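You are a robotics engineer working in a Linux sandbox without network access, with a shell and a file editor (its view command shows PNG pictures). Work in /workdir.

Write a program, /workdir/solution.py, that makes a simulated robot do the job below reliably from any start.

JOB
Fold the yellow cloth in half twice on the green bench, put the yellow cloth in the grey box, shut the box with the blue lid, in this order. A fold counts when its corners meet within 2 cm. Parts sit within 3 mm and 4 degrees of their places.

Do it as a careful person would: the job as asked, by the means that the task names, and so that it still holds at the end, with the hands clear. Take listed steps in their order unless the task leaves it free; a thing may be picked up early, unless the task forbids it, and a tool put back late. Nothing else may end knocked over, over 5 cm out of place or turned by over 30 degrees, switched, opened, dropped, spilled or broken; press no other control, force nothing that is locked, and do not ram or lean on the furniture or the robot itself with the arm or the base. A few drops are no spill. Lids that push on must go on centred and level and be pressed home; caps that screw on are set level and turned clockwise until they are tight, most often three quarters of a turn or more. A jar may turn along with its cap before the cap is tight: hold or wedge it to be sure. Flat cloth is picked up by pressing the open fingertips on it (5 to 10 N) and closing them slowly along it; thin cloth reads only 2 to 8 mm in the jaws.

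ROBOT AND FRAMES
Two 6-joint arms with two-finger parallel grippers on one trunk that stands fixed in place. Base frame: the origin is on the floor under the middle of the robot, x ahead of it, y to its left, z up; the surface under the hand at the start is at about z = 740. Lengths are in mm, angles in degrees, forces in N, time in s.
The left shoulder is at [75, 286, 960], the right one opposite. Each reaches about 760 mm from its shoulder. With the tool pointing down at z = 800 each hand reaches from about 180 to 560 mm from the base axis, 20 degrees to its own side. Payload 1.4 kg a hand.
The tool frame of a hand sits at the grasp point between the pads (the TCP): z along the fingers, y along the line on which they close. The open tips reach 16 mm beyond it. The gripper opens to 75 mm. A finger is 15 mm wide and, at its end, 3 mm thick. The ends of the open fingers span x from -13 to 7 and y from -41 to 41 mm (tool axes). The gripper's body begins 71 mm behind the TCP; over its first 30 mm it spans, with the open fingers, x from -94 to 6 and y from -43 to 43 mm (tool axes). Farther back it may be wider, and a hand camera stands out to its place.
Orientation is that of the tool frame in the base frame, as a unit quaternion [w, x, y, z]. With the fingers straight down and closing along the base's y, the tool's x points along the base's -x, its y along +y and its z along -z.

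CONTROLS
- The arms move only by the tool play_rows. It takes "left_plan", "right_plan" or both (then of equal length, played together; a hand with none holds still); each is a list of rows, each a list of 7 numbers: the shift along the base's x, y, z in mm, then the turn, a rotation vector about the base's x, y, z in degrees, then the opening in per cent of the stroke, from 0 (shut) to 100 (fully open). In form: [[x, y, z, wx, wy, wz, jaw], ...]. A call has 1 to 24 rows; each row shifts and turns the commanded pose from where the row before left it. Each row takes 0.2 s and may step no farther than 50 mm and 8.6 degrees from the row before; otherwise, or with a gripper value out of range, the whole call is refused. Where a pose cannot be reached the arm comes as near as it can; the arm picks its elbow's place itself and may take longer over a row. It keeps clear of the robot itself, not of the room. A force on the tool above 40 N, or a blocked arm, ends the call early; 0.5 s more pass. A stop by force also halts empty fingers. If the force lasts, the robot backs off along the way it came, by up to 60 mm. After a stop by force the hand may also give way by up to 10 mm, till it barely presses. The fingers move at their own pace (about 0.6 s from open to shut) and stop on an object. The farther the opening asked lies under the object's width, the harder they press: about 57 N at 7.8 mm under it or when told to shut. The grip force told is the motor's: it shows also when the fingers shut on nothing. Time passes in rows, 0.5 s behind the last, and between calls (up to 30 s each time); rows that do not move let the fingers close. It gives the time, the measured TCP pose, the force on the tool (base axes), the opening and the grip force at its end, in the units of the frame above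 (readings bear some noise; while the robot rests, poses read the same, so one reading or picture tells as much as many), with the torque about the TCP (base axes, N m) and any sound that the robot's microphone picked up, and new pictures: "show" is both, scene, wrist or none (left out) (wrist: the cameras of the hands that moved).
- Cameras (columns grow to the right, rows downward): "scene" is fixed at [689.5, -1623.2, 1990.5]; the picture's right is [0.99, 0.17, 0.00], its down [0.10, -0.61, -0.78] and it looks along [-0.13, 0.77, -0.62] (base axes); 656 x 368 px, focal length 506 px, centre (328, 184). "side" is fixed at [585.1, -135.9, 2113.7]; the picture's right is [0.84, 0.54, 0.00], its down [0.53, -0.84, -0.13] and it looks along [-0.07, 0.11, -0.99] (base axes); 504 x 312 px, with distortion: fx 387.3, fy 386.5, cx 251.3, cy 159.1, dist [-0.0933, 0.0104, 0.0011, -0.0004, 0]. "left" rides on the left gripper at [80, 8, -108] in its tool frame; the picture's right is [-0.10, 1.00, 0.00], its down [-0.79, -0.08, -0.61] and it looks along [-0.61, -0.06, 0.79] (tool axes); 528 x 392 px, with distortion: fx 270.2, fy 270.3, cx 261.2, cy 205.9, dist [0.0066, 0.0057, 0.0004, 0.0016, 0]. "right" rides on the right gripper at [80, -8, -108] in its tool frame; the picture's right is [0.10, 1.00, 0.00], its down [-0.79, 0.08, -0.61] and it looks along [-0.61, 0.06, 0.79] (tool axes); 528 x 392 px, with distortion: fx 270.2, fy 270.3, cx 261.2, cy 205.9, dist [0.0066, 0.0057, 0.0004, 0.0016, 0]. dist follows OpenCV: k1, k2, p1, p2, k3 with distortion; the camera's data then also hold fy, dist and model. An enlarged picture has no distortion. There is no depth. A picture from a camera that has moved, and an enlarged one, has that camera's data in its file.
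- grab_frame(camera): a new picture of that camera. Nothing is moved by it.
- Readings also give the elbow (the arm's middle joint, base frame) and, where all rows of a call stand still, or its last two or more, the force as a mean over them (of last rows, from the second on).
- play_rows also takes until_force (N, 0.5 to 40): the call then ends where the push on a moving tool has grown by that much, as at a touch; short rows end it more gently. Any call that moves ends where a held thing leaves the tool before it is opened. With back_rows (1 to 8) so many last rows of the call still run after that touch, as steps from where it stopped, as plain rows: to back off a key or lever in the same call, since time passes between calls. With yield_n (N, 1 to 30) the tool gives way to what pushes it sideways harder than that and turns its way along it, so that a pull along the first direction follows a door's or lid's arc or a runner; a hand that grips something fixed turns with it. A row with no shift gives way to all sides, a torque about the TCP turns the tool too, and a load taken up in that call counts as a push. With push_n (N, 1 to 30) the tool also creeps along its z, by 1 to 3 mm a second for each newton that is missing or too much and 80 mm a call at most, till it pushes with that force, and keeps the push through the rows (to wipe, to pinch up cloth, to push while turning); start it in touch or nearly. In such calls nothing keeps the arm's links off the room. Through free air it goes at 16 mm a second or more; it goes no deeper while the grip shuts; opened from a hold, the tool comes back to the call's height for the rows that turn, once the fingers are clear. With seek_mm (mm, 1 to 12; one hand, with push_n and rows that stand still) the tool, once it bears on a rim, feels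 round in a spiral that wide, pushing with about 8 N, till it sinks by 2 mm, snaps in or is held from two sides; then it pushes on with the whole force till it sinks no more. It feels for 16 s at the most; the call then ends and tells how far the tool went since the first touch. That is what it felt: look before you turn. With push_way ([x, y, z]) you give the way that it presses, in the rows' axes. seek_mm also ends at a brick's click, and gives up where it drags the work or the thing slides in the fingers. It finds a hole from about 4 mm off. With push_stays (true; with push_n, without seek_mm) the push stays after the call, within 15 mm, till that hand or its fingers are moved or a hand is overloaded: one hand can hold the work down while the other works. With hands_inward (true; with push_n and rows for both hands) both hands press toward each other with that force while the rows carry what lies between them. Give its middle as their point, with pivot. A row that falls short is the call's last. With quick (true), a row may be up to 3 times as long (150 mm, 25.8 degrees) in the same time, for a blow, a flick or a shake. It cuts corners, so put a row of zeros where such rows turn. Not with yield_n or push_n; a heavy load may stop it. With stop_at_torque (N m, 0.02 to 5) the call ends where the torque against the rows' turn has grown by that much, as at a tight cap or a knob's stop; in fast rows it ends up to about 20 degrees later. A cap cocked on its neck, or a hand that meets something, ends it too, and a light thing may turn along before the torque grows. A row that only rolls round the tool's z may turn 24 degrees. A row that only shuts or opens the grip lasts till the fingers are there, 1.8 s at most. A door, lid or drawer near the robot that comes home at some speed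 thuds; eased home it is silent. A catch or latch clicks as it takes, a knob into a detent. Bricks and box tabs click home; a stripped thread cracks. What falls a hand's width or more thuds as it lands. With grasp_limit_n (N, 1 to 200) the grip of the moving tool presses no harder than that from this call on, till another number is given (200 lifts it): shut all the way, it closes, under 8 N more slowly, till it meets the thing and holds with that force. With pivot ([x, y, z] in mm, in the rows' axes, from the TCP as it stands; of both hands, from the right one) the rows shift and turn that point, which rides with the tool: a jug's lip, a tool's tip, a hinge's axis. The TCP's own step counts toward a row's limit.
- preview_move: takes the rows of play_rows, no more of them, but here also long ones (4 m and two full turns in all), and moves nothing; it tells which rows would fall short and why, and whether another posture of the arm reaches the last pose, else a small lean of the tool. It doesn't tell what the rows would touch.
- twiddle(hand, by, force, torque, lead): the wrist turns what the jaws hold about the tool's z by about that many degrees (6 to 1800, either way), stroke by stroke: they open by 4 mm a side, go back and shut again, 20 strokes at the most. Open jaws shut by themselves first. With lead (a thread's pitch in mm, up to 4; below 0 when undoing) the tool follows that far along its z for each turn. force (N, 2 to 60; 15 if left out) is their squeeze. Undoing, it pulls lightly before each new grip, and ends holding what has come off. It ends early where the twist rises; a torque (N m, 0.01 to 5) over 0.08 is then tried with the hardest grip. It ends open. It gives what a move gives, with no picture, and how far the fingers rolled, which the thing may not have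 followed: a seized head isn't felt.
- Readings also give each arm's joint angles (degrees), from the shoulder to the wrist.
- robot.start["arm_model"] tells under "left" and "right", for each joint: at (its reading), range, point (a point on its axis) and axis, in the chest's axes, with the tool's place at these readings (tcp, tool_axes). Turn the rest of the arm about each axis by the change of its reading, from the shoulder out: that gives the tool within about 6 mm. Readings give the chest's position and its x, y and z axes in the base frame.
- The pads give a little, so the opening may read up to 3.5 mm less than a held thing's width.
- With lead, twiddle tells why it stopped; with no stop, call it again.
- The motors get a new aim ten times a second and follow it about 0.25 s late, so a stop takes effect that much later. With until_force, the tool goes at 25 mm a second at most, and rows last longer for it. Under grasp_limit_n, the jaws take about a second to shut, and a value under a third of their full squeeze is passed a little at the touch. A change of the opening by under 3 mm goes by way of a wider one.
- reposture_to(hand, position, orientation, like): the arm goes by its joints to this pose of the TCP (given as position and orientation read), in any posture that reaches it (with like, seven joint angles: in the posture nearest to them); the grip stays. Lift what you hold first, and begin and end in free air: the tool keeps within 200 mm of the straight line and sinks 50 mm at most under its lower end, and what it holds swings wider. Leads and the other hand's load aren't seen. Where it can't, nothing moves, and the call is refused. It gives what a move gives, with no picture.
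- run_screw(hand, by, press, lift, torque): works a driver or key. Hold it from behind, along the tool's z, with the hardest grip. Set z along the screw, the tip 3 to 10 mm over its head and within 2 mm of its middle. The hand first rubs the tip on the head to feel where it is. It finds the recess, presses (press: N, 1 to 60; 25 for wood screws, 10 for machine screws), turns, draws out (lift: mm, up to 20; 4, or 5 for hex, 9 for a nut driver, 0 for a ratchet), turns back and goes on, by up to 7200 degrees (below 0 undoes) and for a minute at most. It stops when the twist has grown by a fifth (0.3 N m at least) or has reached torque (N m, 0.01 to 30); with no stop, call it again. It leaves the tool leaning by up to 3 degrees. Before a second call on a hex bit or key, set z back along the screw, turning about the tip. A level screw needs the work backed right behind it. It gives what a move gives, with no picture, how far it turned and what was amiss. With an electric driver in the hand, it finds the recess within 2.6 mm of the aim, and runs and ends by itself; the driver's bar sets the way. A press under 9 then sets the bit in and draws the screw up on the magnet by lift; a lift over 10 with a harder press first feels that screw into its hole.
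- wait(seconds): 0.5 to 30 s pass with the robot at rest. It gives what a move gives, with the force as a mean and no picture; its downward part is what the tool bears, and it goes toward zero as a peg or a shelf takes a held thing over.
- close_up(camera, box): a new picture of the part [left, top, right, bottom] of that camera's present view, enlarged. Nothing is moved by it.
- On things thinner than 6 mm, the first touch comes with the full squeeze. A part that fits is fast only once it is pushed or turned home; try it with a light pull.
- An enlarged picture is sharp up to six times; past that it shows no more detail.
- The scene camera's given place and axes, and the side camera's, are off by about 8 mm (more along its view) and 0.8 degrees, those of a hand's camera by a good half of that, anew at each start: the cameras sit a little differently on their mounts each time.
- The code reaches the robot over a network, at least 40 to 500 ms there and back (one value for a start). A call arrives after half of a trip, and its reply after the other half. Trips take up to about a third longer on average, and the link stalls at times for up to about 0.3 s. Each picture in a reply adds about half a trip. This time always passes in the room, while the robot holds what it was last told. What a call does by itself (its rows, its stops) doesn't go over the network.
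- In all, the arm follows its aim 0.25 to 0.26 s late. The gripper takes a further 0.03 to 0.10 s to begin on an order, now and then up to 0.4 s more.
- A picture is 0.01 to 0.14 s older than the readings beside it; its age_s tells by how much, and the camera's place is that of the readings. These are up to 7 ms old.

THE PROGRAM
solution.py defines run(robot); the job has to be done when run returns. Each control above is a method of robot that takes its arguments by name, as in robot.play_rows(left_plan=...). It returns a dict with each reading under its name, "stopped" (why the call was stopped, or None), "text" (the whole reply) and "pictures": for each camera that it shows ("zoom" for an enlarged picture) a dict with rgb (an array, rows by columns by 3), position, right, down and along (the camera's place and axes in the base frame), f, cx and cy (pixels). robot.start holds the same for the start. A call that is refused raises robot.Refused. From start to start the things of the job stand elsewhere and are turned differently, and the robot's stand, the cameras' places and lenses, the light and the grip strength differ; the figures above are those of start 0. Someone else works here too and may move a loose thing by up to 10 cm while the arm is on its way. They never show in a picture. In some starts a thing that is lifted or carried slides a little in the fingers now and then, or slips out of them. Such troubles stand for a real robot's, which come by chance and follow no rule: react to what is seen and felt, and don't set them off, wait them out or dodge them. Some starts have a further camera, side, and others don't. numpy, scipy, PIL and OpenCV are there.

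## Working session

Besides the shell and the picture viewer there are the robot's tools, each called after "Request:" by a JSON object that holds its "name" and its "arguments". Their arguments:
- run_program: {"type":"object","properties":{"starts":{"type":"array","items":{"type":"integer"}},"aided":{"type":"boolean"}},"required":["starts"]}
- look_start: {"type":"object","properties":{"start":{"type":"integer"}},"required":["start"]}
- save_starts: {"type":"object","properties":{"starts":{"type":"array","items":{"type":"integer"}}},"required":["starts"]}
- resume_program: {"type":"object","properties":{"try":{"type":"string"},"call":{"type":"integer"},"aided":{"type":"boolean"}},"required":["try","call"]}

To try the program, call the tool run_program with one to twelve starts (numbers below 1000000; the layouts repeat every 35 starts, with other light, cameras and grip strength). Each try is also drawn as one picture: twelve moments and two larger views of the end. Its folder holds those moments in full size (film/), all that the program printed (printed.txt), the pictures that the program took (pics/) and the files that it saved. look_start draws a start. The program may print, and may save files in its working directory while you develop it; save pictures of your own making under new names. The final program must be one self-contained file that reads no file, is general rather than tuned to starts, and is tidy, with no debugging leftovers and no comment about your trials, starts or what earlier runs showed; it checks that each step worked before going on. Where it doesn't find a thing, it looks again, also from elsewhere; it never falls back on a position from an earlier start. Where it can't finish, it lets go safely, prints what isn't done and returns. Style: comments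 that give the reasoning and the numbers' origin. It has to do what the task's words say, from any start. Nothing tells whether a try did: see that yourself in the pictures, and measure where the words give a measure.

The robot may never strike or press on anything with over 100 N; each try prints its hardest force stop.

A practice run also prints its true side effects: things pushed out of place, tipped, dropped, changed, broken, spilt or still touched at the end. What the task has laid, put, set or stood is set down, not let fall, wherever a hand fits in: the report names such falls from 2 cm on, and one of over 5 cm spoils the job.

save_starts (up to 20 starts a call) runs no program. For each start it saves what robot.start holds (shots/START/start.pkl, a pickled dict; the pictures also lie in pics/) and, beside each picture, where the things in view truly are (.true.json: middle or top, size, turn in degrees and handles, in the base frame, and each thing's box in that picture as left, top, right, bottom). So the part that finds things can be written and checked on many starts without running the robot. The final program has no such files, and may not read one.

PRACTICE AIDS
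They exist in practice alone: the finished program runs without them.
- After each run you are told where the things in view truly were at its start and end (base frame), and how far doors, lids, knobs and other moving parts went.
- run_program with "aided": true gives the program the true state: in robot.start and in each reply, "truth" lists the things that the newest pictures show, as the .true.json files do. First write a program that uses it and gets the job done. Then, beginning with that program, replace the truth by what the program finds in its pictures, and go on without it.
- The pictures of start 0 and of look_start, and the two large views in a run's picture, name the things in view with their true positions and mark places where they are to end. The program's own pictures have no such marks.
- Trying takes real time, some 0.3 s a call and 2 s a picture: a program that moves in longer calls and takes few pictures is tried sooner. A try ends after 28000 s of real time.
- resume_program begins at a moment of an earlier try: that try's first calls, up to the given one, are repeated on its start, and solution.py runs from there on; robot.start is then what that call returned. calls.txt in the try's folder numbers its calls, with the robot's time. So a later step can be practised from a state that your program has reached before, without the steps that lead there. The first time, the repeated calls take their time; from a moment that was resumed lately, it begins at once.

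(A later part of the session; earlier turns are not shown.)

```bash
cd /workdir; cat dev/e25.py dev/r25.py; cat dev/b.sh dev/x.sh dev/v.sh dev/g.sh; cat src/dbg.py
```

```text
def fold1(rig, sheet, size, site, final):
    fold=FIRST
    middle, angle, span = fold_line(sheet, fold, AHEAD)
    tilts = pinch_tilts(rig, fold, middle, angle, span, 2)
    rig.travel(raised(pair(rig, middle, angle, span + 40, tilts), 100), fold.opening)
    views = [rig.look(arm) for arm in rig.arms]
    sheet = trace_sheet(views, rig.bench, fold.thickness, sheet.corners)
    middle, angle, span = fold_line(sheet, fold, AHEAD)
    middle=middle-P['off']*heading(angle)
    grips = pair(rig, middle, angle, span, tilts)
    pinch(rig, sheet, grips, fold.opening, fold.force)
    for arm in rig.arms:
        view = rig.look(arm)
        start = arm.tip() * [1, 1, 0] + UP * (rig.bench + 2) - 14 * arm.side * heading(angle + 90)
        note("extent", arm.name, [extent(view, start, sign * heading(angle)) for sign in (1, -1)])
        arm.trim = np.zeros(6)
    rig.move([grips], 80)
    way=heading(final)
    stations = laying(site, way, size, fold)
    top, last = stations[0][0][2] - middle[2], np.full(2, 10.)
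    carry(rig, [pair(rig, middle + high * UP, angle, span + fold.pull, tilts) for high in (15, 60, 100, top)], 70)
    start = middle + top * UP
    carry(rig, [pair(rig, start + t * (stations[0][0] - start) + 35 * math.sin(math.pi * t) ** 0.5 * UP, angle + t * (final - angle),
                     span + fold.pull, tilts + t * (last - tilts), 0) for t in (0.15, 0.5, 0.85, 1.0)], 90)
    rig.places["cloth"] = site
    path = [pair(rig, place, final, span + fold.pull, last, -share * P['lean']) for place, share in stations[1:]]
    carry(rig, path, 50)
    jaws=[5,10,16,24,30]
    rig.play({a:[a.order(*eased(shifted(path[-1],way*j/2))[a]) for j in jaws] for a in rig.arms},jaws)
    end=shifted(path[-1],way*(15+P['push'])-P['down']*UP)
    rig.move([eased(end),raised(end,70)],50)
    return -way

def edge_picture(rig,arm,edge,n,tag,half=40,deep=22,step=.15):
    v=View(rig.start0['pictures'][arm.name],arm); along=np.cross(UP,n)
    px=v.pixels([edge+a*half*along+b*deep*n for a in (-1,1) for b in (-1,1)])
    box=np.r_[np.maximum(px.min(0)-3,0),np.minimum(px.max(0)+3,[528,392])].astype(int).tolist()
    w=View(rig.robot.close_up(camera=arm.name,box=box)['pictures']['zoom'],arm)
    a,b=np.meshgrid(np.arange(-half,half,step),np.arange(-deep,deep/2,step))
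    g=edge+a[...,None]*along+b[...,None]*n+2*UP
    px=w.pixels(g).reshape(*a.shape,2).astype(np.float32); im=cv2.remap(w.rgb,px[...,0],px[...,1],cv2.INTER_CUBIC)
    np.save(f'edge_{tag}.npy',im)
    im=np.clip(im.astype(np.float32)*2.6-1.6*cv2.GaussianBlur(im,(0,0),2/step),0,255).astype(np.uint8)
    for mm in range(-20,11,5): im[int((mm+deep)/step),:12 if mm else 30]=(255,0,0); im[int((mm+deep)/step),-12:]=(255,0,0)
    keep(im,tag)

def wide(rig,arm):
    box=[150,110,528,330] if arm.side<0 else [0,110,378,330]
    box=[60,90,468,340]
    keep(rig.robot.close_up(camera=arm.name,box=box)['pictures']['zoom']['rgb'][::-1,::-1],'W'+arm.name[0])

def fold2(rig, sheet, size, loose):
    k=sheet.facing(loose); s=(k+2)%4
    oa,sa=rig.arms if loose[1]>0 else rig.arms[::-1]
    n=unit(sheet.normals[k]-sheet.normals[s]); along=np.cross(UP,n)
    centre=(sheet.on_edge((k+1)%4)+sheet.on_edge((k+3)%4))/2
    edge=sheet.on_edge(k); edge=edge+along*((centre-edge)@along)
    angle=wrap(bearing(along),180); opening=P['opening']
    tilts={oa:P['near'],sa:P['far']}; tilts=np.array([tilts[a] for a in rig.arms],float)
    width=(edge-sheet.on_edge(s))@n; ends={oa:edge,sa:edge-width*n}; inward={oa:-n,sa:n}
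    def at(oi,si,high=1):
        o,p=ends[oa]-oi*n,ends[sa]+si*n
        return pair(rig,(o+p)/2+high*UP,angle,(o-p)@n,tilts)
    rig.travel(raised(at(-10,-10),70),opening)
    rig.move([at(-6,-4,26)],80); rig.settle(at(-6,-4,26),2)
    for a in rig.arms:
        v=rig.look(a); pts=v.on_level(v.cloth_border(1),rig.bench+1)-ends[a]; pts=pts[(np.abs(pts@along)<opening/2+8)&(np.abs(pts@n)<16)]
        off=np.median(pts@inward[a]); note('edge again',a.name,off,len(pts),width)
        ends[a]=ends[a]+off*inward[a]
    grips=at(P['oi'],P['si'])
    rig.open_side=np.sign(loose[1])
    rig.move([shifted(grips, 9 * UP)], 80)
    rig.settle({oa:shifted(grips, 9 * UP)[oa]},0.7)
    rig.press(grips, P['force']); show(rig,'press',None,grips); tipzoom(rig,sa,'Ypress',110)
    def extents(tag):
        out=[]
        for a in rig.arms:
            v=rig.look(a); start=a.tip()*[1,1,0]+UP*(rig.bench+3)+(25 if a is oa else 35)*inward[a]
            out.append([extent(v,start,sg*heading(angle)) for sg in (-1,1)])
        note('extents',tag,out)
    rig.hold(rig.arms, list(np.linspace(opening, 0, 2 + int(opening / 6))[1:]) + [0, 0]); show(rig,'shut',None,grips); tipzoom(rig,sa,'Yruck',110)
    extents('first')
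    for arm in rig.arms: arm.trim = np.zeros(6)
    H=P['rehigh']
    rig.move([grips,at(P['oi'],P['si'],H+P['extra']),at(P['oi'],P['si'],H)], 60)
    rig.hold([oa],[10,25,P['reopen'],P['reopen']])
    again=at(P['deep'],P['si'],H)
    rig.move([{oa:at(P['oi'],P['si'],H+4)[oa]},{oa:at(P['deep'],P['si'],H+4)[oa]},{oa:again[oa]}],50); rig.settle({oa:again[oa]},1.5); tipzoom(rig,oa,'Yover',110)
    rig.hold([oa],list(np.linspace(P['reopen'],0,7)[1:])+[0,0]); note('regrip',oa.width,sa.width)
    extents('again')
    oa.trim=np.zeros(6)
    middle=(again[oa][0]+again[sa][0])/2; span=np.linalg.norm(again[oa][0]-again[sa][0])
    fold=Fold(opening+2*P['extra'],7,0,0,P['pull'],P['lean2'],10)
    site,final=np.array([440.,0,rig.bench]),0
    drop=(size-opening)/2; way=-heading(final); end=site+way*(drop-size/4); Dg=P['drag']
    stations=[(end-back*way+high*UP,share) for back,high,share in ((drop+Dg+10,drop+12,.5),(drop+Dg-P['skim'],drop-14,.6),(Dg-5,34,1),(Dg-30,22,1),(0,P['low'],1))]
    top, last = stations[0][0][2] - middle[2], np.full(2, 24.)
    carry(rig, [pair(rig, middle + high * UP, angle, span + fold.pull, tilts+min(1,high/60)*(last-tilts)) for high in (15, 60, 100, top)], 70)
    tipzoom(rig,oa,'Ylift',170); tipzoom(rig,sa,'Ylift',170)
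    start = middle + top * UP
    carry(rig, [pair(rig, start + t * (stations[0][0] - start) + 25 * math.sin(math.pi * t) ** 0.5 * UP, angle + t * (final - angle),
                     span + fold.pull, last, t * fold.lean / 2) for t in (0.15, 0.5, 0.85, 1.0)], 90)
    rig.places["cloth"] = site
    path = [pair(rig, place, final, span + fold.pull, last, share * fold.lean) for place, share in stations[1:]]
    if P.get('film'):
        for poses in path:
            carry(rig,[poses],50); wide(rig,oa); wide(rig,sa)
        rig.hold(rig.arms,[5,10,16,16]); wide(rig,oa); wide(rig,sa)
        back = {arm: (tip - 35 * rot[:, 2], rot) for arm, (tip, rot) in eased(path[-1]).items()}
        rig.move([eased(back)],70); wide(rig,oa); wide(rig,sa)
        rig.move([raised(back,70)],70)
    else:
        carry(rig, path, 50)
        release(rig, path[-1])
    rig.way=heading(final)
    return heading(final)

def packet_views(rig,sheet):
    a=rig.right
    rig.travel({rig.left:rig.home(rig.left),a:viewpoint(a,sheet.middle+[-10,0,0],320,0,-12,18)},75)
    closeup(rig,a,sheet.middle,'Xpacket',half=110,step=.4)
    side=rig.open_side; a=rig.left if side>0 else rig.right; w=rig.way; o=np.cross(UP,w)*side; C=max(sheet.corners,key=lambda p:p@(w+o))
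    rig.travel({rig.right:rig.home(rig.right)})
    rig.travel(eased({a:(C-25*w+10*o+45*UP,hand_axes(bearing(w)-80*side,25))}),75)
    v=View(rig.start0['pictures'][a.name],a); c=v.pixels(C-8*w-8*o)[0]; r=35*v.focal/np.linalg.norm(C-v.place)
    pic=rig.robot.close_up(camera=a.name,box=[int(max(0,c[0]-r)),int(max(0,c[1]-r)),int(min(528,c[0]+r)),int(min(392,c[1]+r))])['pictures']['zoom']
    im=pic['rgb'].copy(); w=View(pic,a)
    im=np.clip(im.astype(np.float32)*2.2-1.2*cv2.GaussianBlur(im,(0,0),8),0,255).astype(np.uint8)
    for p in w.pixels([C+i*rig.way+j*o+4*UP for i in range(-40,41,10) for j in range(-40,41,10)]): cv2.circle(im,(int(p[0]),int(p[1])),2,(255,0,0),-1)
    keep(im[::-1,::-1],'Xside')

D=dict(off=2.5,lean=10,push=15,down=6,oi=4,si=7,far=12,near=28,opening=50,force=6,pull=3,lean2=45,rehigh=10,extra=4,reopen=44,deep=22,drag=90,skim=30,low=16)
VAR={1:{},2:{},12:{},13:dict(opening=40),14:dict(opening=40),15:dict(opening=40)}
def run(robot):
    global P
    rig=Rig(robot); begin(rig); L,R=rig.arms
    P={**D,**VAR[which(robot)]}; note('VAR',VAR[which(robot)])
    sg=1
    sheet=survey(rig); size=sheet.lengths.mean()
    loose=fold1(rig,sheet,size,np.array([410.,10*sg,rig.bench]),-45*sg)
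    sheet=inspect(rig,10.0)
    checkpoint(rig,'s1',sheet=(sheet.corners,sheet.bows),loose=loose,size=size)
    loose=fold2(rig,sheet,size,loose)
    sheet=inspect(rig,10.0); packet_views(rig,sheet)
    checkpoint(rig,'s2',sheet=(sheet.corners,sheet.bows),loose=loose,size=size)

def run(robot):
    global P
    P={**D,**P}
    rig,kw=resume(robot); sheet=Sheet(*kw['sheet']); loose=kw['loose']; size=kw['size']
    if P.get('corners'): corner_views(rig,sheet,1,loose)
    loose=fold2(rig,sheet,size,loose)
    sheet=inspect(rig,10.0); packet_views(rig,sheet)
cd /workdir
if [ -n "$1" ]; then python3 -c "
import base64,zlib,sys
print('CK=',base64.b64encode(zlib.compress(open('$1','rb').read())))" > dev/_ck.py; cat src/a_base.py src/b_job.py src/dbg.py dev/_ck.py $2 > solution.py
else cat src/a_base.py src/b_job.py src/dbg.py > solution.py; fi
python3 -m py_compile solution.py; python3 -m pyflakes solution.py 2>/dev/null | grep -v "multiple\|unused"; date
cd /workdir; cat src/a_base.py src/b_job.py src/dbg.py "$@" dev/wrap.py > solution.py; python3 -m py_compile solution.py; date
# usage: v.sh ck exp.py 'dict(...)'
cd /workdir; echo "P=$3" > dev/_p.py; bash dev/b.sh $1 "$2 dev/_p.py dev/wrap.py"
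# usage: g.sh 'grep pattern' 'picture glob' cols width  -> over the starts of the newest run
cd /workdir; rm -f dev/m.png; date; n=$(ls runs | tail -1 | cut -c1-3); f=""
for d in $(ls -dv runs/${n}_*); do echo "## $d"; grep -E "$1" $d/log.txt | sed -E "s/\[.*err.*\] w/w/; s/array//g" | grep -v "moved. [123] " | cut -c1-${W:-170}; f="$f $(ls $d/$2 2>/dev/null)"; done
[ -n "$3" ] && python3 dev/mont.py $3 $4 $f


import pickle, builtins, time
np.set_printoptions(precision=1,suppress=True,linewidth=220,legacy='1.25')
_LOG=open('log.txt','w'); _N=[0]; _T={}
def note(*a): builtins.print(*[round(float(x),2) if isinstance(x,(float,np.floating)) else x for x in a],file=_LOG,flush=True)
def keep(rgb,tag):
    _N[0]+=1; cv2.imwrite(f'z{_N[0]:02d}_{tag}.png',rgb[...,::-1])
def snap(rig,arm,tag):
    v=rig.look(arm); keep(v.rgb,tag+'_'+arm.name[0]); return v
def show(rig,tag,arms=None,goal=None):
    for a in arms or rig.arms:
        g=''
        if goal: G=goal[a]; g=('err',a.tip()-G[0],turn_vector(a.pose()[1]@G[1].T))
        note(tag,a.name[0],rig.reply['time_s'],a.tip(),*g,'F',a.force,'w',a.width)
def zoom(rig,cam,P,mm,tag=''):
    p=rig.start0['pictures'][cam]
    c=View(p).pixels(P)[0]; r=mm*p['f']/np.linalg.norm(np.array(P)-p['position']); h,w=p['rgb'].shape[:2]
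    rr=rig.robot.close_up(camera=cam,box=[int(max(0,c[0]-r)),int(max(0,c[1]-r*.7)),int(min(w,c[0]+r)),int(min(h,c[1]+r*.7))])
    keep(rr['pictures']['zoom']['rgb'],tag)
def truth(rig,tag):
    r=rig.robot.grab_frame(camera='right')
    for t in r.get('truth',[]):
        if t['name'] in('blue lid','grey box'): note('  truth',tag,t['name'],t['centre'],t['yaw'],t['tilt'],t['foot_top_z'])
class Counter:
    def __init__(s,robot): s._r=robot; s.n=0; s.t=0
    def __getattr__(s,k):
        v=getattr(s._r,k)
        if callable(v) and k!='Refused':
            def f(**kw):
                s.n+=1; r=v(**kw); s.t=r.get('time_s',s.t)
                for t in r.get('truth',[]):
                    if 'centre' in t:
                        o=_T.get(t['name'])
                        if o is None or np.linalg.norm(np.array(o)-t['centre'])>(1.5 if t['name']=='grey box' else 8):
                            note('  [moved]',s.n,s.t,t['name'],t['centre'],t.get('yaw','')); _T[t['name']]=t['centre']
                snd=[l for l in r.get('text','').split('\n') if 'sound' in l or 'heard' in l]
                if snd: note('  [sound]',s.n,s.t,snd)
                return r
            return f
        return v
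def begin(rig):
    rig.start0=rig.robot.start; rig.robot=Counter(rig.robot); note('cameras',rig.fixed)
def checkpoint(rig,name,**kw):
    rig.hold(rig.arms[:1],[rig.arms[0].jaw])
    st={k:v for k,v in rig.start0.items()}; st['pictures']={c:{k:(v if k!='rgb' else np.zeros_like(v)) for k,v in p.items()} for c,p in st['pictures'].items()}
    pickle.dump(dict(start=st,arms=[(a.errors,a.command,a.jaw) for a in rig.arms],bench=rig.bench,free=rig.free,places=rig.places,n=rig.robot.n,kw=kw),open(f'{name}_{rig.robot.n}.ck','wb'))
    note('CHECKPOINT',name,'call',rig.robot.n)
def resume(robot):
    import base64,zlib,types
    d=pickle.loads(zlib.decompress(base64.b64decode(CK)))
    rig=Rig(types.SimpleNamespace(start=d['start'])); rig.robot=Counter(robot); rig.robot.n=d['n']; rig.bench=d['bench']; rig.reply=robot.start
    rig.start0=d['start']; rig.free=d['free']; rig.places=d['places']
    for a,(e,c,j) in zip(rig.arms,d['arms']): a.errors,a.command,a.jaw=e,c,j; a.read(robot.start); a.adrift=False
    return rig,d['kw']
def draw(rig,views,sheet,tag,marks=(),size=220):
    c=sheet.middle; g=np.stack(np.meshgrid(np.arange(size,-size,-1.),np.arange(size,-size,-1.),2.0,indexing='ij'),-1)[:,:,0]+c
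    for v in views:
        px=v.pixels(g).reshape(2*size,2*size,2).astype(np.float32)
        im=cv2.remap(v.rgb,px[...,0],px[...,1],cv2.INTER_CUBIC)
        P=lambda p:(int(size-(p[1]-c[1])),int(size-(p[0]-c[0])))
        for k in range(4):
            for t in np.linspace(0,1,21): cv2.circle(im,P(sheet.on_edge(k,t)),1,(255,0,0),-1)
        for m in marks: cv2.circle(im,P(m),3,(0,0,255),-1)
        keep(im,tag+'_'+(v.arm.name[0] if v.arm else 'f'))
def closeup(rig,arm,P,tag,z=3,half=45,step=.2):
    v=View(rig.start0['pictures'][arm.name],arm); c=v.pixels(P)[0]
    r=half*1.5*v.focal/np.linalg.norm(P-v.place)
    box=[int(max(0,c[0]-r)),int(max(0,c[1]-r)),int(min(528,c[0]+r)),int(min(392,c[1]+r))]
    if box[2]-box[0]<20 or box[3]-box[1]<20: return
    pic=rig.robot.close_up(camera=arm.name,box=box)['pictures']['zoom']; w=View(pic,arm)
    ax=np.arange(half,-half,-step); g=np.stack(np.meshgrid(ax,ax,z,indexing='ij'),-1)[:,:,0]+P
    px=w.pixels(g).reshape(len(ax),len(ax),2).astype(np.float32); im=cv2.remap(w.rgb,px[...,0],px[...,1],cv2.INTER_CUBIC)
    n=int(10/step); im=np.clip(im.astype(np.float32)*2.6-1.6*cv2.GaussianBlur(im,(0,0),1.2/step),0,255).astype(np.uint8); im[n//2::n,n//2::n]=(255,0,0); im[n//2+1::n,n//2::n]=(255,0,0); im[n//2::n,n//2+1::n]=(255,0,0); im[n//2+1::n,n//2+1::n]=(255,0,0); keep(im,tag)
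def corner_views(rig,sheet,folds,loose):
    if not folds: return
    k=sheet.facing(loose); P=sorted((sheet.corners[k],sheet.corners[(k+1)%4]),key=lambda p:-p[1])
    if folds==1:
        goals={a:viewpoint(a,p,240,-30*a.side,-5,14) for a,p in zip(rig.arms,P)}
        view_from(rig,goals)
        for a,p in zip(rig.arms,P): closeup(rig,a,p,'Xc1',half=35)
    else:
        a=rig.right
        rig.travel({rig.left:rig.home(rig.left),a:viewpoint(a,sheet.middle+[-10,0,0],320,0,-12,18)},75)
        closeup(rig,a,sheet.middle,'Xpacket',half=110,step=.4)
        side=getattr(rig,'open_side',None)
        if side:
            a=rig.left if side>0 else rig.right; w=rig.way; o=np.cross(UP,w)*side; C=max(sheet.corners,key=lambda p:p@(w+o))
            rig.travel({rig.right:rig.home(rig.right)})
            rig.travel(eased({a:(C-25*w+10*o+45*UP,hand_axes(bearing(w)-80*side,25))}),75)
            v=View(rig.start0['pictures'][a.name],a); c=v.pixels(C)[0]; r=35*v.focal/np.linalg.norm(C-v.place)
            pic=rig.robot.close_up(camera=a.name,box=[int(max(0,c[0]-r)),int(max(0,c[1]-r)),int(min(528,c[0]+r)),int(min(392,c[1]+r))])['pictures']['zoom']
            im=pic['rgb'].copy(); w=View(pic,a)
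            for p in w.pixels([C+i*rig.way+j*o+4*UP for i in range(-40,41,10) for j in range(-40,41,10)]): cv2.circle(im,(int(p[0]),int(p[1])),2,(255,0,0),-1)
            keep(im[::-1,::-1],'Xside')
def box_view(rig):
    a=rig.right; B=rig.places['box']
    rig.travel({a:viewpoint(a,B+[-10,0,-30],330,0,-12,18)},75)
    closeup(rig,a,B+[0,0,-41],'Xbox',half=105,step=.4)
def underside(rig,P):
    pass
def tipzoom(rig,arm,tag,w=70):
    v=View(rig.start0['pictures'][arm.name],arm); c=v.pixels(arm.tip())[0]
    pic=rig.robot.close_up(camera=arm.name,box=[int(c[0]-w*1.1),int(max(0,c[1]-w*1.2)),int(c[0]+w*1.1),int(min(392,c[1]+w*0.7))])['pictures']['zoom']
    keep(pic['rgb'][::-1,::-1],tag+'_'+arm.name[0])
LAYOUTS={0: [379.0, -26.0, 392.0, 344.0], 1: [479.0, -72.0, 436.0, 246.0], 2: [447.0, -26.0, 412.0, 326.0], 3: [392.0, 21.0, 432.0, 356.0], 4: [375.0, 2.0, 519.0, 420.0], 5: [485.0, -31.0, 489.0, 315.0], 6: [558.0, -131.0, 626.0, 242.0], 7: [515.0, -38.0, 479.0, 251.0], 8: [514.0, -42.0, 570.0, 317.0], 9: [396.0, -46.0, 459.0, 301.0], 10: [380.0, -56.0, 454.0, 301.0], 11: [448.0, -67.0, 377.0, 327.0], 12: [458.0, -19.0, 472.0, 371.0], 13: [426.0, -17.0, 504.0, 355.0], 14: [416.0, -40.0, 440.0, 389.0], 15: [434.0, -15.0, 448.0, 346.0], 16: [424.0, -136.0, 404.0, 256.0], 17: [499.0, -89.0, 532.0, 323.0], 18: [547.0, -85.0, 544.0, 221.0], 19: [464.0, -10.0, 498.0, 382.0], 20: [449.0, 33.0, 538.0, 372.0], 21: [493.0, -42.0, 443.0, 329.0], 22: [412.0, -37.0, 371.0, 266.0], 23: [369.0, -37.0, 507.0, 324.0], 24: [454.0, -19.0, 629.0, 313.0], 25: [417.0, -14.0, 407.0, 409.0], 26: [469.0, -140.0, 509.0, 220.0], 27: [583.0, 47.0, 559.0, 362.0], 28: [524.0, 39.0, 567.0, 370.0], 29: [447.0, -70.0, 516.0, 322.0], 30: [489.0, -28.0, 411.0, 296.0], 31: [427.0, -10.0, 512.0, 299.0], 32: [478.0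, -69.0, 513.0, 307.0], 33: [400.0, 29.0, 527.0, 418.0], 34: [455.0, -25.0, 583.0, 277.0]}
def which(robot):
    t={k['name']:k for k in robot.start['truth']}; c=[*t['yellow cloth']['centre'][:2],*t['blue lid']['centre'][:2]]
    return min(LAYOUTS,key=lambda n:np.abs(np.array(LAYOUTS[n])-c).sum())
```

```bash
cd /workdir; sed -n 330,388p src/a_base.py; echo ------; cat src/b_job.py
```

```text
        votes = votes + view.at(view.yellow, pixels).astype(int) - view.at(view.green, pixels)
    labels, count = ndimage.label(ndimage.binary_opening(votes.reshape(GRID.shape[:2]) > 0, iterations=2))
    if count == 0:
        return None
    cells = GRID[labels == 1 + np.bincount(labels.ravel())[1:].argmax()][:, :2]
    corners = cv2.boxPoints(cv2.minAreaRect(cells.astype(np.float32))).astype(float)
    corners = corners[np.argsort([bearing(c) for c in corners - corners.mean(axis=0)])]
    return np.c_[corners, np.full(4, bench)]


class Sheet:
    """The outline of the cloth as it lies: four corners, anticlockwise, and four wavy edges."""

    def __init__(self, corners, bows):
        self.corners, self.bows = corners, bows
        self.middle = corners.mean(axis=0)
        self.edges = np.roll(corners, -1, axis=0) - corners
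        self.lengths = np.linalg.norm(self.edges, axis=1)
        self.normals = np.cross(self.edges, UP) / self.lengths[:, None]

    def facing(self, way):
        return int(np.argmax(self.normals @ way))

    def on_edge(self, k, share=0.5):
        bow = self.bows[k] @ np.sin(np.pi * share * (1 + np.arange(EDGE_TERMS)))
        return self.corners[k] + share * self.edges[k] + bow * self.normals[k]


def trace_sheet(views, bench, thickness, guess=None):
    corners = find_cloth(views, bench) if guess is None else guess
    if corners is None:
        return None
    points, weights = [], []
    for view in views:
        seen = view.on_level(view.cloth_border(4), bench + 2)
        sight = seen - view.place
        normals = outline_miss(seen[:, :2], corners[:, :2], np.zeros((4, EDGE_TERMS)))[1]
        slope = (sight[:, :2] * normals).sum(axis=1) / -sight[:, 2]
        hidden = thickness * np.maximum(slope, 0)
        points.append(seen[:, :2] - normals * hidden[:, None] / 2)
        weights.append(1 / np.hypot(np.linalg.norm(sight, axis=1) / 250 * np.hypot(1, slope), hidden / 2))
    points, weights = np.vstack(points), np.concatenate(weights)
    near = np.abs(outline_miss(points, corners[:, :2], np.zeros((4, EDGE_TERMS)))[0]) < 45
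    points, weights = points[near], weights[near]

    def miss(x):
        return outline_miss(points, x[:8].reshape(4, 2), x[8:].reshape(4, -1))[0] * weights

    x = fit([(miss, np.arange(8 + 4 * EDGE_TERMS))], np.r_[corners[:, :2].ravel(), np.zeros(4 * EDGE_TERMS)],
            np.r_[np.full(8, 10.0), np.tile(4.0 / (1 + np.arange(EDGE_TERMS)), 4)], [20, 10, 6, 4, 3, 3])
    sheet = Sheet(np.c_[x[:8].reshape(4, 2), np.full(4, bench)], x[8:].reshape(4, -1))
    sheet.points = points
    return sheet


def calibrate(arms, views, corners, bench, bench_sigma=3.0):
    shape = 9 + 4 * EDGE_TERMS
    mean = [np.r_[corners[:, :2].ravel(), bench, np.zeros(4 * EDGE_TERMS)]]
    sigma = [np.r_[np.full(8, 50.0), bench_sigma, np.tile(10.0 / (1 + np.arange(EDGE_TERMS)), 4)]]
------
# (forward, outward, distance, yaw, tilt, ahead)
SURVEY = [(0, 120, 380, -10, 0, 18), (0, 120, 330, -95, 0, 20), (60, 130, 260, 45, -10, 15),
          (40, 90, 230, -25, 20, 31), (-90, 160, 260, -50, 0, 15)]
SEARCH = [(400, 150), (600, 150), (400, 400), (600, 400)]
DRAG = 30.0

Fold = namedtuple("Fold", "opening force inset open_inset pull lean thickness")
FIRST = Fold(38.0, 7.0, 12.0, 12.0, 8.0, 20.0, 1.5)
SECOND = Fold(66.0, 7.0, 8.0, 25.0, 4.0, 50.0, 10.0)
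SCOOP = dict(opening=50.0, bite=35.0, lean=7.0, sweep=1.0, force=6.0)


def view_from(rig, goals):
    goals = {arm: goal for arm, goal in goals.items() if goal is not None}
    if goals:
        rig.travel(goals, STROKE)
    return [rig.look(arm) for arm in goals]


def search(rig, finder):
    """Looks all over the bench till the finder gives something."""
    views = rig.look_fixed()
    for x, y in SEARCH:
        found = finder(views)
        if found is not None:
            return found
        views += view_from(rig, {arm: viewpoint(arm, np.array([x, arm.side * y, rig.bench]), 400, 0) for arm in rig.arms})
    return finder(views)


def survey(rig):
    for _ in range(3):
        corners = search(rig, lambda views: find_cloth(views, rig.bench))
        if corners is None:
            raise Trouble("the cloth is not to be seen")
        views = []
        for forward, outward, distance, yaw, tilt, ahead in SURVEY:
            views += view_from(rig, {arm: viewpoint(arm, corners.mean(axis=0) + [forward, arm.side * outward, 0],
                                                    distance, arm.side * yaw, tilt, ahead) for arm in rig.arms})
        corners = find_cloth(views, rig.bench)
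        if corners is None:
            continue
        sheet, agreed = calibrate(rig.arms, views, corners, rig.bench)
        if agreed:
            rig.bench = sheet.middle[2]
            for view in views:
                view.place, view.axes = view.arm.camera(view.angles)
            rig.chart(views)
            rig.places = {"cloth": sheet.middle}
            for slab in (BOX, LID):
                pose = spot_slab(views, slab, rig.bench + slab.top)
                rig.places[slab.name] = None if pose is None else pose[0]
            return sheet
        for arm in rig.arms:
            arm.errors = ERROR_MEAN.copy()
    raise Trouble("the pictures of the cloth do not agree")


def inspect(rig, thickness):
    for _ in range(3):
        middle = rig.places["cloth"]
        views = view_from(rig, {arm: viewpoint(arm, middle + [0, arm.side * 120, 0], 350, -65 * arm.side, ahead=19) for arm in rig.arms})
        rig.chart(views)
        sheet = trace_sheet(views, rig.bench, thickness)
        if sheet is None:
            corners = search(rig, lambda views: find_cloth(views, rig.bench))
            if corners is None:
                break
            rig.places["cloth"] = corners.mean(axis=0)
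            continue
        rig.places["cloth"] = sheet.middle
        note("inspect", np.round(sheet.corners[:, :2]).tolist(), sheet.lengths); draw(rig, views, sheet, "inspect")  #D
        if np.linalg.norm(sheet.middle - middle) < 50:
            return sheet
    raise Trouble("the cloth is not to be seen")


def pair(rig, middle, angle, span, tilts, lean=0.0):
    across = heading(angle + 90)
    return {arm: (middle + arm.side * span / 2 * across, turn(-lean * across) @ hand_axes(angle - 90 * arm.side, tilt))
            for arm, tilt in zip(rig.arms, tilts)}


def fold_line(sheet, fold, loose):
    angle = 0.0 if fold is FIRST else wrap(bearing(sheet.edges[sheet.facing(loose)]), 180)
    left = sheet.facing(heading(angle + 90))
    ends = [sheet.on_edge(k) - sheet.normals[k] * (fold.open_inset if sheet.normals[k] @ loose > 0 else fold.inset)
            for k in (left, (left + 2) % 4)]
    line = ends[0] - ends[1]
    return (ends[0] + ends[1]) / 2 + UP, bearing(line) - 90, np.linalg.norm(line)


def pinch_tilts(rig, fold, middle, angle, span, spare=0.0):
    if fold is FIRST:
        choices = [(15, 15), (24, 15), (15, 24), (24, 24)]
    else:
        choices = [(far, near) if angle < 0 else (near, far) for far, near in ((20, 32), (26, 26), (14, 38), (30, 22))]
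    for tilts in choices:
        if all(arm.reaches(tip + 8 * UP + spare * way, rot, 4.0)
               for arm, (tip, rot) in pair(rig, middle, angle, span, tilts).items()
               for way in (unit((tip - arm.base) * [1, 1, 0]), -AHEAD)):
            return np.array(tilts, float)
    return None


def laying(site, way, size, fold):
    """Places of the fold line and shares of the lean, from hanging free to lying with its middle at the site."""
    drop = (size - fold.opening) / 2
    end = site + way * (drop - size / 4)
    return [(end - back * way + high * UP, share) for back, high, share in (
        (drop + DRAG + 10, drop + 15, 0.5), (drop + DRAG - 5, drop - 8, 0.6), (DRAG + 20, 30, 1), (DRAG, 20, 1), (0, 16, 1))]


def strip_site(rig, size):
    room, sites = rig.room(), []
    for angle in (-55, -50, -45, 45, 50, 55):
        ahead, across = heading(angle), heading(angle + 90)
        rim = np.array([a * ahead * size / 4 + b * across * size / 2 for a in (-1, 0, 1) for b in np.linspace(-1, 1, 7)])
        for x in range(340, 560, 10):
            for y in range(-140, 150, 10):
                site = np.array([x, y, rig.bench])
                margin = min(room(site + rim).min(), room(site + DRAG * ahead + rim).min() + 10)
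                if margin > -30 and pinch_tilts(rig, SECOND, site, wrap(angle + 90, 180), size / 2 - 25, 16) is not None:
                    sites.append((2 * max(0, 20 - margin) + 0.5 * abs(abs(angle) - 45) + 0.1 * math.hypot(x - 420, y), angle, site))
    plans = []
    for cost, angle, site in sorted(sites, key=lambda choice: choice[0])[:150]:
        path = [pair(rig, place - back * AHEAD, angle, size, (15, 15), share * FIRST.lean)
                for (place, share), back in zip(laying(site, -heading(angle), size, FIRST)[::4], (0, 8))]
        plans.append((cost + max(arm.ease(*pose)[1] for poses in path for arm, pose in poses.items()), site, angle, path))
    for cost, site, angle, path in sorted(plans, key=lambda plan: plan[0])[:30]:
        if cost < np.inf and rig.allows([eased(poses) for poses in path]):
            note("strip site", cost, site, angle)  #D
            return site, angle
    raise Trouble("there is no room to lay the cloth")


def packet_site(rig, size):
    room, box = rig.room(), rig.places["box"]
    rim = np.array([[a, b, 0] for a in (-1, 0, 1, 1.4) for b in (-1, 0, 1)]) * size / 4
    clear = -30 if box is None else max(-30, box[1] + BOX.half + 230)
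    sites = [np.array([x, y, rig.bench]) for x in range(380, 520, 10) for y in range(-120, 110, 10)]
    return min(sites, key=lambda site: 3 * max(0, 25 - room(site + rim).min()) + math.hypot(site[0] - 440, site[1] - clear)), 0.0


def draw_near(rig, sheet, fold, loose):
    """Pulls the cloth by its near edge to where both hands reach the fold line."""
    room, (middle, angle, span) = rig.room(), fold_line(sheet, fold, loose)
    rim = np.array([sheet.on_edge(k, share) for k in range(4) for share in np.linspace(0, 1, 7)])
    shifts = [np.array([x, y, 0.0]) for x in range(-250, 10, 10) for y in range(-150, 160, 10)]
    shifts.sort(key=lambda shift: math.hypot(shift[0], 2 * shift[1]) + 5 * max(0, 15 - room(rim + shift).min()))
    shift = next((shift for shift in shifts if pinch_tilts(rig, fold, middle + shift, angle, span, 20) is not None), None)
    if shift is None:
        raise Trouble("the cloth cannot be brought within reach")
    note("draw near", shift)  #D
    near = sheet.facing(-AHEAD)
    poses = {arm: (sheet.on_edge(near, 0.5 - 0.37 * arm.side) - 15 * sheet.normals[near] + UP, hand_axes(0, 25)) for arm in rig.arms}
    rig.travel(raised(poses, 80), 25)
    rig.move([raised(poses, 7)], 70)
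    rig.press(poses, 5)
    rig.follow({arm: [arm.order(tip + t * shift, rot, -5 * UP) for t in np.linspace(0.2, 1, 5)] for arm, (tip, rot) in poses.items()}, 50)
    poses = shifted(poses, shift)
    rig.move([poses, raised(poses, 80)], 70)
    rig.places["cloth"] = sheet.middle + shift


def lies_still(views, sheet):
    points = np.array([sheet.on_edge(k, share) - 9 * sheet.normals[k] + 2 * UP for k in range(4) for share in np.linspace(0.1, 0.9, 9)])
    return sum(view.at(view.green, view.pixels(points)).sum() for view in views) < 3


def extent(view, start, way):
    """How far the cloth reaches from a point along a way, or None where its end is hidden."""
    steps = np.arange(40, 200, 1.0)
    pixels = view.pixels(start + np.outer(steps, way))
    yellow, green = view.at(view.yellow, pixels), view.at(view.green, pixels)
    if not yellow.any():
        return None
    last = np.nonzero(yellow)[0].max()
    return steps[last] if green[last:last + 12].any() else None


def pinch(rig, sheet, grips, opening, force):
    arms = list(grips)
    rig.move([raised(grips, 60), shifted(grips, 7 * UP)], 80, opening)
    rig.settle(shifted(grips, 7 * UP))
    if not lies_still([rig.look(arm) for arm in arms], sheet):
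        raise Trouble("the cloth has been moved")
    rig.press(grips, force)
    show(rig, "press", arms, grips)  #D
    rig.hold(arms, list(np.linspace(opening, 0, 2 + int(opening / 6))[1:]) + [0, 0])
    show(rig, "shut", arms, grips)  #D
    if min(arm.width for arm in arms) < EMPTY:
        unpinch(rig, grips, opening, force)
        raise Trouble("the fingers shut on nothing")


def unpinch(rig, grips, opening, force):
    rig.press(grips, force)
    rig.hold(list(grips), list(np.linspace(0, opening + 8, 8)[1:]) + [opening + 8])
    rig.move([grips, raised(grips, 60)], 70)


def carry(rig, stations, speed):
    rig.move([eased(poses) for poses in stations], speed)
    show(rig, "carry", list(stations[0]), stations[-1])  #D
    if min(arm.width for arm in stations[0]) < EMPTY:
        raise Trouble("the cloth slipped out of the fingers")


def release(rig, poses):
    rig.hold(list(poses), [5, 10, 16, 16])
    back = {arm: (tip - 35 * rot[:, 2], rot) for arm, (tip, rot) in eased(poses).items()}
    apart = {arm: (tip + 40 * rot[:, 0] * [1, 1, 0], rot) for arm, (tip, rot) in back.items()}
    rig.move([eased(back), raised(apart, 80)], 70)


def fold_cloth(rig, sheet, fold, loose, size):
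    """Lifts the cloth by both ends of the fold line and lays it down doubled; gives the way its loose ends point."""
    middle, angle, span = fold_line(sheet, fold, loose)
    tilts = pinch_tilts(rig, fold, middle, angle, span, 2)
    if tilts is None:
        draw_near(rig, sheet, fold, loose)
        return None
    rig.travel(raised(pair(rig, middle, angle, span + 40, tilts), 100), fold.opening)
    site, final = strip_site(rig, size) if fold is FIRST else packet_site(rig, size)
    views = [rig.look(arm) for arm in rig.arms]
    if not lies_still(views, sheet):
        raise Trouble("the cloth has been moved")
    sheet = trace_sheet(views, rig.bench, fold.thickness, sheet.corners)
    middle, angle, span = fold_line(sheet, fold, loose)
    note("fold", np.round(sheet.corners[:, :2]).tolist(), sheet.lengths, middle, angle, span, tilts, site, final)  #D
    grips = pair(rig, middle, angle, span, tilts)
    pinch(rig, sheet, grips, fold.opening, fold.force)
    for arm in rig.arms:
        view = rig.look(arm)
        start = arm.tip() * [1, 1, 0] + UP * (rig.bench + 2) - 14 * arm.side * heading(angle + 90)
        note("extent", arm.name, [extent(view, start, sign * heading(angle)) for sign in (1, -1)]); keep(view.rgb, "shut")  #D
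        arm.trim = np.zeros(6)
    rig.move([grips], 80)
    stations = laying(site, -heading(final), size, fold)
    top, last = stations[0][0][2] - middle[2], np.full(2, tilts.mean())
    carry(rig, [pair(rig, middle + high * UP, angle, span + fold.pull, tilts) for high in (15, 60, 100, top)], 70)
    for arm in rig.arms: snap(rig, arm, "lift")  #D
    start = middle + top * UP
    carry(rig, [pair(rig, start + t * (stations[0][0] - start) + 35 * math.sin(math.pi * t) ** 0.5 * UP, angle + t * (final - angle),
                     span + fold.pull, tilts + t * (last - tilts), t * fold.lean / 2) for t in (0.15, 0.5, 0.85, 1.0)], 90)
    rig.places["cloth"] = site
    path = [pair(rig, place, final, span + fold.pull, last, share * fold.lean) for place, share in stations[1:]]
    carry(rig, path, 50)
    release(rig, path[-1])
    return heading(final)


def shape(sheet, size):
    short, long = np.sort([sheet.lengths[::2].mean(), sheet.lengths[1::2].mean()]) / size
    if short > 0.92:
        return 0
    if 0.42 < short < 0.56 and long > 0.92:
        return 1
    if 0.42 < short and long < 0.57:
        return 2
    return None


def locate(rig, slab, arm, height=None):
    """The box or lid as one hand's camera sees it from above."""
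    height = rig.bench + slab.top if height is None else height
    for _ in range(4):
        place = rig.places[slab.name]
        if place is None:
            pose = search(rig, lambda views: spot_slab(views, slab, height))
            if pose is None:
                break
            place = pose[0]
        views = view_from(rig, {arm: viewpoint(arm, place, 310, 0, -10, 21)})
        for view in views: keep(view.rgb, "locate")  #D
        pose = spot_slab(views, slab, height) if views else None
        rig.places[slab.name] = None if pose is None else pose[0]
        if pose is not None and np.linalg.norm(pose[0] - place) < 40:
            pose, sides = trace_slab(views, slab, pose, [10, 10, 1.5, 0.2, 0.2, 5])
            if sides >= 3:
                rig.chart(views)
                rig.places[slab.name] = pose[0]
                return pose
    raise Trouble(f"the {slab.name} is not to be seen")


def pack(rig, packet, loose, size):
    arm, opening, bite, tilt = rig.right, SCOOP["opening"], SCOOP["bite"], 10.0
    rig.travel({rig.left: rig.home(rig.left)})
    box = locate(rig, BOX, arm)

    def held(place, yaw, lean):
        return {arm: (place, turn(-lean * heading(yaw + 90)) @ hand_axes(yaw + 90, tilt))}

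    spine = packet.facing(-loose)
    inward = unit(packet.normals[(spine + 2) % 4] - packet.normals[spine])
    along, angle = np.cross(UP, inward), bearing(inward)
    tip = packet.on_edge(spine) + inward * (bite - opening / 2)
    tip += along * ((packet.middle - tip) @ along) + 3 * UP
    grip = held(tip, angle, SCOOP["lean"])
    rig.travel(raised(grip, 100), opening)
    rig.move([shifted(grip, 12 * UP)], 80, opening)
    rig.settle(shifted(grip, 12 * UP))
    if not lies_still([rig.look(arm)], packet):
        raise Trouble("the cloth has been moved")
    rig.press(grip, SCOOP["force"])
    tipzoom(rig, arm, "Ypress")  #D
    jaws = list(np.linspace(opening, 0, 2 + int(opening / 6))[1:]) + [0, 0]
    track = [arm.order(tip + inward * SCOOP["sweep"] * (opening - jaw) / 2, grip[arm][1], -SCOOP["force"] * UP) for jaw in jaws]
    rig.play({arm: track[:5]}, jaws[:5]); tipzoom(rig, arm, "Yhalf"); track, jaws = track[5:], jaws[5:]  #D
    rig.play({arm: track}, jaws)
    tip = tip + inward * SCOOP["sweep"] * opening / 2
    show(rig, "shut", [arm], held(tip, angle, SCOOP["lean"])); tipzoom(rig, arm, "Yshut")  #D
    arm.trim = np.zeros(6)
    rig.move([held(tip, angle, SCOOP["lean"])], 80)
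    carry(rig, [held(tip + forward * heading(angle) + high * UP, angle, lean)
                for forward, high, lean in ((15, 50, 7), (50, 150, 10), (50, 200, 10))], 70)
    snap(rig, arm, "Yhang")  #D
    yaw = wrap(bearing(box[1][:, 0]), 90)
    floor = box[0] - UP * (BOX.depth - 4)
    path = [held(floor + forward * heading(yaw) + high * UP, yaw, lean)
            for forward, high, lean in ((120, 200, 20), (120, 150, 20), (60, 140, 25), (0, 90, 25), (-30, 35, 25), (-48, 14, 20))]
    carry(rig, path[:1], 110)
    carry(rig, path[1:], 50)
    rig.hold([arm], [5, 10, 14, 14])
    rig.move([raised(path[-1], 25), raised(path[-1], 100)], 60)
    return box


def knob_grip(lid, yaw, tilt):
    rot = turn(np.degrees(np.cross(UP, lid[1][:, 2]))) @ hand_axes(yaw, tilt)
    return lid[0] + 14.5 * lid[1][:, 2] + rot @ (TIP - [-1, 0, 7]), rot


def carried(grip, lid, goal):
    """The hand pose that brings the lid, held with this grip, to the goal."""
    change = goal[1] @ lid[1].T
    return goal[0] + change @ (grip[0] - lid[0]), change @ grip[1]


def plan_lid(arm, lid, goal, aligned):
    best = np.inf, None, None
    own = wrap(bearing(lid[1][:, 0]), 90)
    for yaw in (own + np.arange(-90, 91, 90) if aligned else np.arange(-90, 91, 15)):
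        for tilt in range(5, 45, 5):
            grip = knob_grip(lid, yaw, tilt)
            for quarter in range(4):
                end = goal[0], turn(UP * 90 * quarter) @ goal[1]
                twist = abs(wrap(bearing(end[1][:, 0]) - bearing(lid[1][:, 0])))
                cost = tilt + 0.1 * twist + 0.1 * abs(yaw)
                poses = grip, carried(grip, lid, end)
                if cost < best[0] and all(arm.reaches(tip + UP * high, rot, 8.0) for tip, rot in poses for high in (0, 65)):
                    best = cost, (yaw, tilt), end
    return best[1:]


def take_lid(rig, arm, lid, yaw, tilt):
    grip = {arm: knob_grip(lid, yaw, tilt)}
    rig.travel(raised(grip, 90), 55)
    rig.move([shifted(grip, 35 * UP)], 70)
    lid, sides = trace_slab([rig.look(arm)], LID, lid, [5, 5, 1, 0.3, 0.3, 3])
    if sides < 2:
        raise Trouble("the lid has been moved")
    grip = {arm: knob_grip(lid, yaw, tilt)}
    rig.move([shifted(grip, 3 * UP)], 50)
    rig.settle(grip, 1.5)
    rig.hold([arm], [40, 30, 20, 10, 10])
    show(rig, "knob", [arm], grip)  #D
    if not 15 < arm.width < 35:
        raise Trouble("the fingers missed the knob")
    in_hand = (arm.tip(), arm.pose()[1]), lid
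    arm.trim = np.zeros(6)
    rig.move([shifted(grip, 20 * UP)], 40)
    return lid_in_hand(rig, arm, in_hand)


def lid_in_hand(rig, arm, in_hand):
    """Where the held lid is now; gives the hand's pose and the lid's."""
    if not 15 < arm.width < 35:
        raise Trouble("the lid slipped out of the fingers")
    hand = arm.tip(), arm.pose()[1]
    view = rig.look(arm)
    keep(view.rgb, "held"); note("expect", carried(in_hand[1], in_hand[0], hand)[0])  #D
    lid, sides = trace_slab([view], LID, carried(in_hand[1], in_hand[0], hand), [3, 3, 1.5, 1, 1, 3])
    return hand, lid


def drop_lid(rig, arm):
    rig.hold([arm], [28, 34, 42, 50, 50])
    arm.trim = np.zeros(6)
    hand = {arm: (arm.tip(), arm.pose()[1])}
    rig.move([raised(hand, 40), raised(hand, 90)], 70)


def relay(rig, lid):
    arm, room = rig.left, rig.room()
    rim = np.array([[a, b, 0] for a in (-1, 0, 1) for b in (-1, 0, 1)]) * LID.half
    sites = [np.array([x, y, rig.bench + LID.top]) for x in range(340, 500, 10) for y in range(-80, 90, 10)]
    site = min(sites, key=lambda site: 3 * max(0, 25 - room(site + rim).min()) + math.hypot(site[0] - 400, site[1]))
    grip, goal = plan_lid(arm, lid, (site, np.eye(3)), False)
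    note("relay", site, grip)  #D
    if grip is None:
        raise Trouble("the lid is out of reach")
    hand, lid = take_lid(rig, arm, lid, *grip)
    over = goal[0] + 18 * UP, goal[1]
    rig.move([{arm: carried(hand, lid, between(lid, over, t))} for t in (0.25, 0.5, 0.75, 1)], 100)
    rig.places["lid"] = site
    hand, lid = lid_in_hand(rig, arm, (hand, lid))
    poses = {arm: carried(hand, lid, goal)}
    rig.move([shifted(poses, 3 * UP)], 40)
    rig.press(poses, 3)
    show(rig, "set", [arm], poses)  #D
    rig.move([poses], 40)
    drop_lid(rig, arm)


def put_on(rig, lid, box, grip, goal):
    arm = rig.right
    hand, lid = take_lid(rig, arm, lid, *grip)
    over = goal[0] + 16 * UP, goal[1]
    high = np.r_[lid[0][:2], max(lid[0][2], over[0][2])], lid[1]
    rig.move([{arm: carried(hand, lid, high)}], 60)
    underside(rig, high[0])  #D
    rig.move([{arm: carried(hand, lid, between(high, over, t))} for t in (0.25, 0.5, 0.75, 1)], 100)
    hand, lid = lid_in_hand(rig, arm, (hand, lid))
    poses = {arm: carried(hand, lid, goal)}
    rig.move([shifted(poses, 10 * UP)], 30)
    rig.settle(shifted(poses, 10 * UP), 0.7)
    truth(rig, "above")  #D
    rig.press(poses, 5)
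    show(rig, "seat", [arm], poses); truth(rig, "seat")  #D
    rig.move([poses], 40)
    drop_lid(rig, arm)
    rig.places["lid"] = goal[0]


def shut(rig):
    rig.travel({rig.right: rig.home(rig.right)})
    relay(rig, locate(rig, LID, rig.left))
    rig.travel({rig.left: rig.home(rig.left)})
    box = locate(rig, BOX, rig.right)
    lid = locate(rig, LID, rig.right)
    grip, goal = plan_lid(rig.right, lid, (box[0] + UP * LID.depth, box[1]), True)
    note("put on", grip)  #D
    put_on(rig, lid, box, grip, goal)
    locate(rig, LID, rig.right, goal[0][2])


def let_go(rig):
    for arm in rig.arms:
        arm.trim = np.zeros(6)
    rig.hold(rig.arms, [10, 20, 30])
    rig.move([raised({arm: (arm.tip(), arm.pose()[1]) for arm in rig.arms}, 80)], 70)


def run(robot):
    rig = Rig(robot)
    begin(rig)  #D
    sheet = survey(rig)
    size, loose = sheet.lengths.mean(), AHEAD
    for _ in range(7):
        try:
            folds = shape(sheet, size)
            note("== state", folds, rig.reply["time_s"]); checkpoint(rig, f"s{folds}", sheet=(sheet.corners, sheet.bows), loose=loose, size=size); corner_views(rig, sheet, folds, loose)  #D
            if folds is None:
                print("not done")
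                return
            if folds == 2:
                pack(rig, sheet, loose, size)
                break
            pointing = fold_cloth(rig, sheet, (FIRST, SECOND)[folds], loose, size)
            loose = loose if pointing is None else pointing
        except Trouble as trouble:
            note("TROUBLE", trouble)  #D
            let_go(rig)
        sheet = inspect(rig, 10.0)
    box_view(rig); checkpoint(rig, "in")  #D
    shut(rig)
    rig.travel({arm: rig.home(arm) for arm in rig.arms})
    truth(rig, "end")  #D
```

```bash
cd /workdir; cat dev/e20.py; cat dev/wrap.py; ls runs | tail -20; ls runs/047_start1
```

```text
def blade(edge, yaw, lean, opening, tilt=10):
    rot=turn(-lean*heading(yaw+90))@hand_axes(yaw+90,tilt)
    n=np.cos(np.radians(lean))*heading(yaw)+np.sin(np.radians(lean))*UP
    return edge+n*opening/2, rot

def pack(rig, packet, loose, size):
    L,arm=rig.arms; opening, bite, lean = P["opening"], P["bite"], P['lean']
    rig.travel({rig.left: rig.home(rig.left)})
    box = locate(rig, BOX, arm)
    spine = packet.facing(-loose)
    inward = unit(packet.normals[(spine + 2) % 4] - packet.normals[spine])
    along, angle = np.cross(UP, inward), bearing(inward)
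    base = packet.on_edge(spine); base=base+along*((packet.middle-base)@along+P['side'])
    low=base+UP*3*np.sin(np.radians(lean))
    if P['pin']:
        pin={L:(base+inward*P['pin']+8*UP,hand_axes(angle-90,30))}
        note('pin ease',L.ease(*pin[L])[1]); pin=eased(pin)
        rig.travel(raised(pin,70),0); rig.move([shifted(pin,15*UP)],70); rig.settle(shifted(pin,15*UP),2); rig.press(pin,4); show(rig,'pin',[L],pin)
    start={arm:blade(low-20*inward,angle,lean,opening)}
    rig.travel(raised(start,70),opening); rig.move([shifted(start,7*UP)],70); rig.settle(shifted(start,7*UP))
    rig.press(start,P['force']); show(rig,'press',[arm],start); tipzoom(rig,arm,'Ypress',120)
    push=-P['force']*UP
    extra=np.zeros(3)
    for d in (bite/2,bite):
        goal=blade(low+d*inward,angle,lean,opening)
        rig.follow({arm:[arm.order(goal[0]+extra,goal[1],push)]},P['speed']); show(rig,'in',[arm],{arm:goal}); extra=extra+(goal[0]-arm.tip())*[.8,.8,0]
        tipzoom(rig,arm,'Yin',120)
    if P['pin']: snap(rig,L,'Ypin')
    jaws=list(np.linspace(opening,0,7)[1:])+[0,0]
    edge=low+bite*inward+P['rise']*UP
    rig.play({arm:[arm.order(*blade(edge,angle,lean,j)) for j in jaws]},jaws); show(rig,'shut',[arm],{arm:blade(edge,angle,lean,0)})
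    tipzoom(rig,arm,'Yshut',120)
    if P['pin']:
        L.trim=np.zeros(6); rig.move([pin,raised(pin,80)],70); rig.travel({L:rig.home(L)})
    arm.trim=np.zeros(6)
    carry(rig,[{arm:blade(edge+f*inward+h*UP,angle,l,0)} for f,h,l in ((10,40,lean),(35,110,P['lc']),(35,165,P['lc']))],70)
    tipzoom(rig, arm, "Yhang",170)
    yaw = wrap(bearing(box[1][:, 0]), 90)
    floor = box[0] - UP * (BOX.depth - 4)
    end=bite-76+P['shift']; l2=P['lean2']
    path = [{arm:blade(floor + f * heading(yaw) + h * UP, yaw, l,0)}
            for f, h, l in ((95, 165, P['lc']), (95, 120, P['lc']), (50, 105, P['lc']), (5, 75, P['lc']), (end+12, 40, 50), (end, 12, l2))]
    carry(rig, path[:1], 110)
    carry(rig, path[1:], 50)
    tipzoom(rig, arm, "Ylaid",170)
    edge=floor+end*heading(yaw)+12*UP
    jaws=[6,12,18,24,24]
    rig.play({arm:[arm.order(*blade(edge,yaw,l2,j)) for j in jaws]},jaws)
    tipzoom(rig, arm, "Yopen",170)
    tip,rot=blade(edge,yaw,l2,24)
    rig.move([{arm:(tip-50*rot[:,2],rot)},eased({arm:(tip-50*rot[:,2]+70*UP,rot)})],50)
    return box

def run(robot):
    rig,kw=resume(robot); sheet=Sheet(*kw['sheet']); loose=kw['loose']
    for k,v in dict(lean=55,bite=35,opening=35,force=2,pin=80,side=0,speed=40,rise=2,lean2=35,shift=0,lc=65).items(): P.setdefault(k,v)
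    note(P)
    pack(rig,sheet,loose,kw['size'])
    box_view(rig)

_run=run
def run(robot):
    import traceback
    try: _run(robot)
    except Exception as e: note('TROUBLE crash',repr(e),[f'{f.name}:{f.lineno}' for f in traceback.extract_tb(e.__traceback__)][1:])
043_start12
043_start13
043_start14
043_start15
043_start2
043_start3
044_start1
044_start12
044_start13
044_start14
044_start15
044_start2
045_start2
046_start2
047_start1
047_start12
047_start13
047_start14
047_start15
047_start2
calls.txt
film
film.png
log.txt
pics
printed.txt
s1_41.ck
s2_81.ck
solution.py
z01_inspect_l.png
z02_inspect_r.png
z03_Ypress_r.png
z04_Yruck_r.png
z05_Yover_l.png
z06_Ylift_l.png
z07_Ylift_r.png
z08_inspect_l.png
z09_inspect_r.png
z10_Xpacket.png
z11_Xside.png
```

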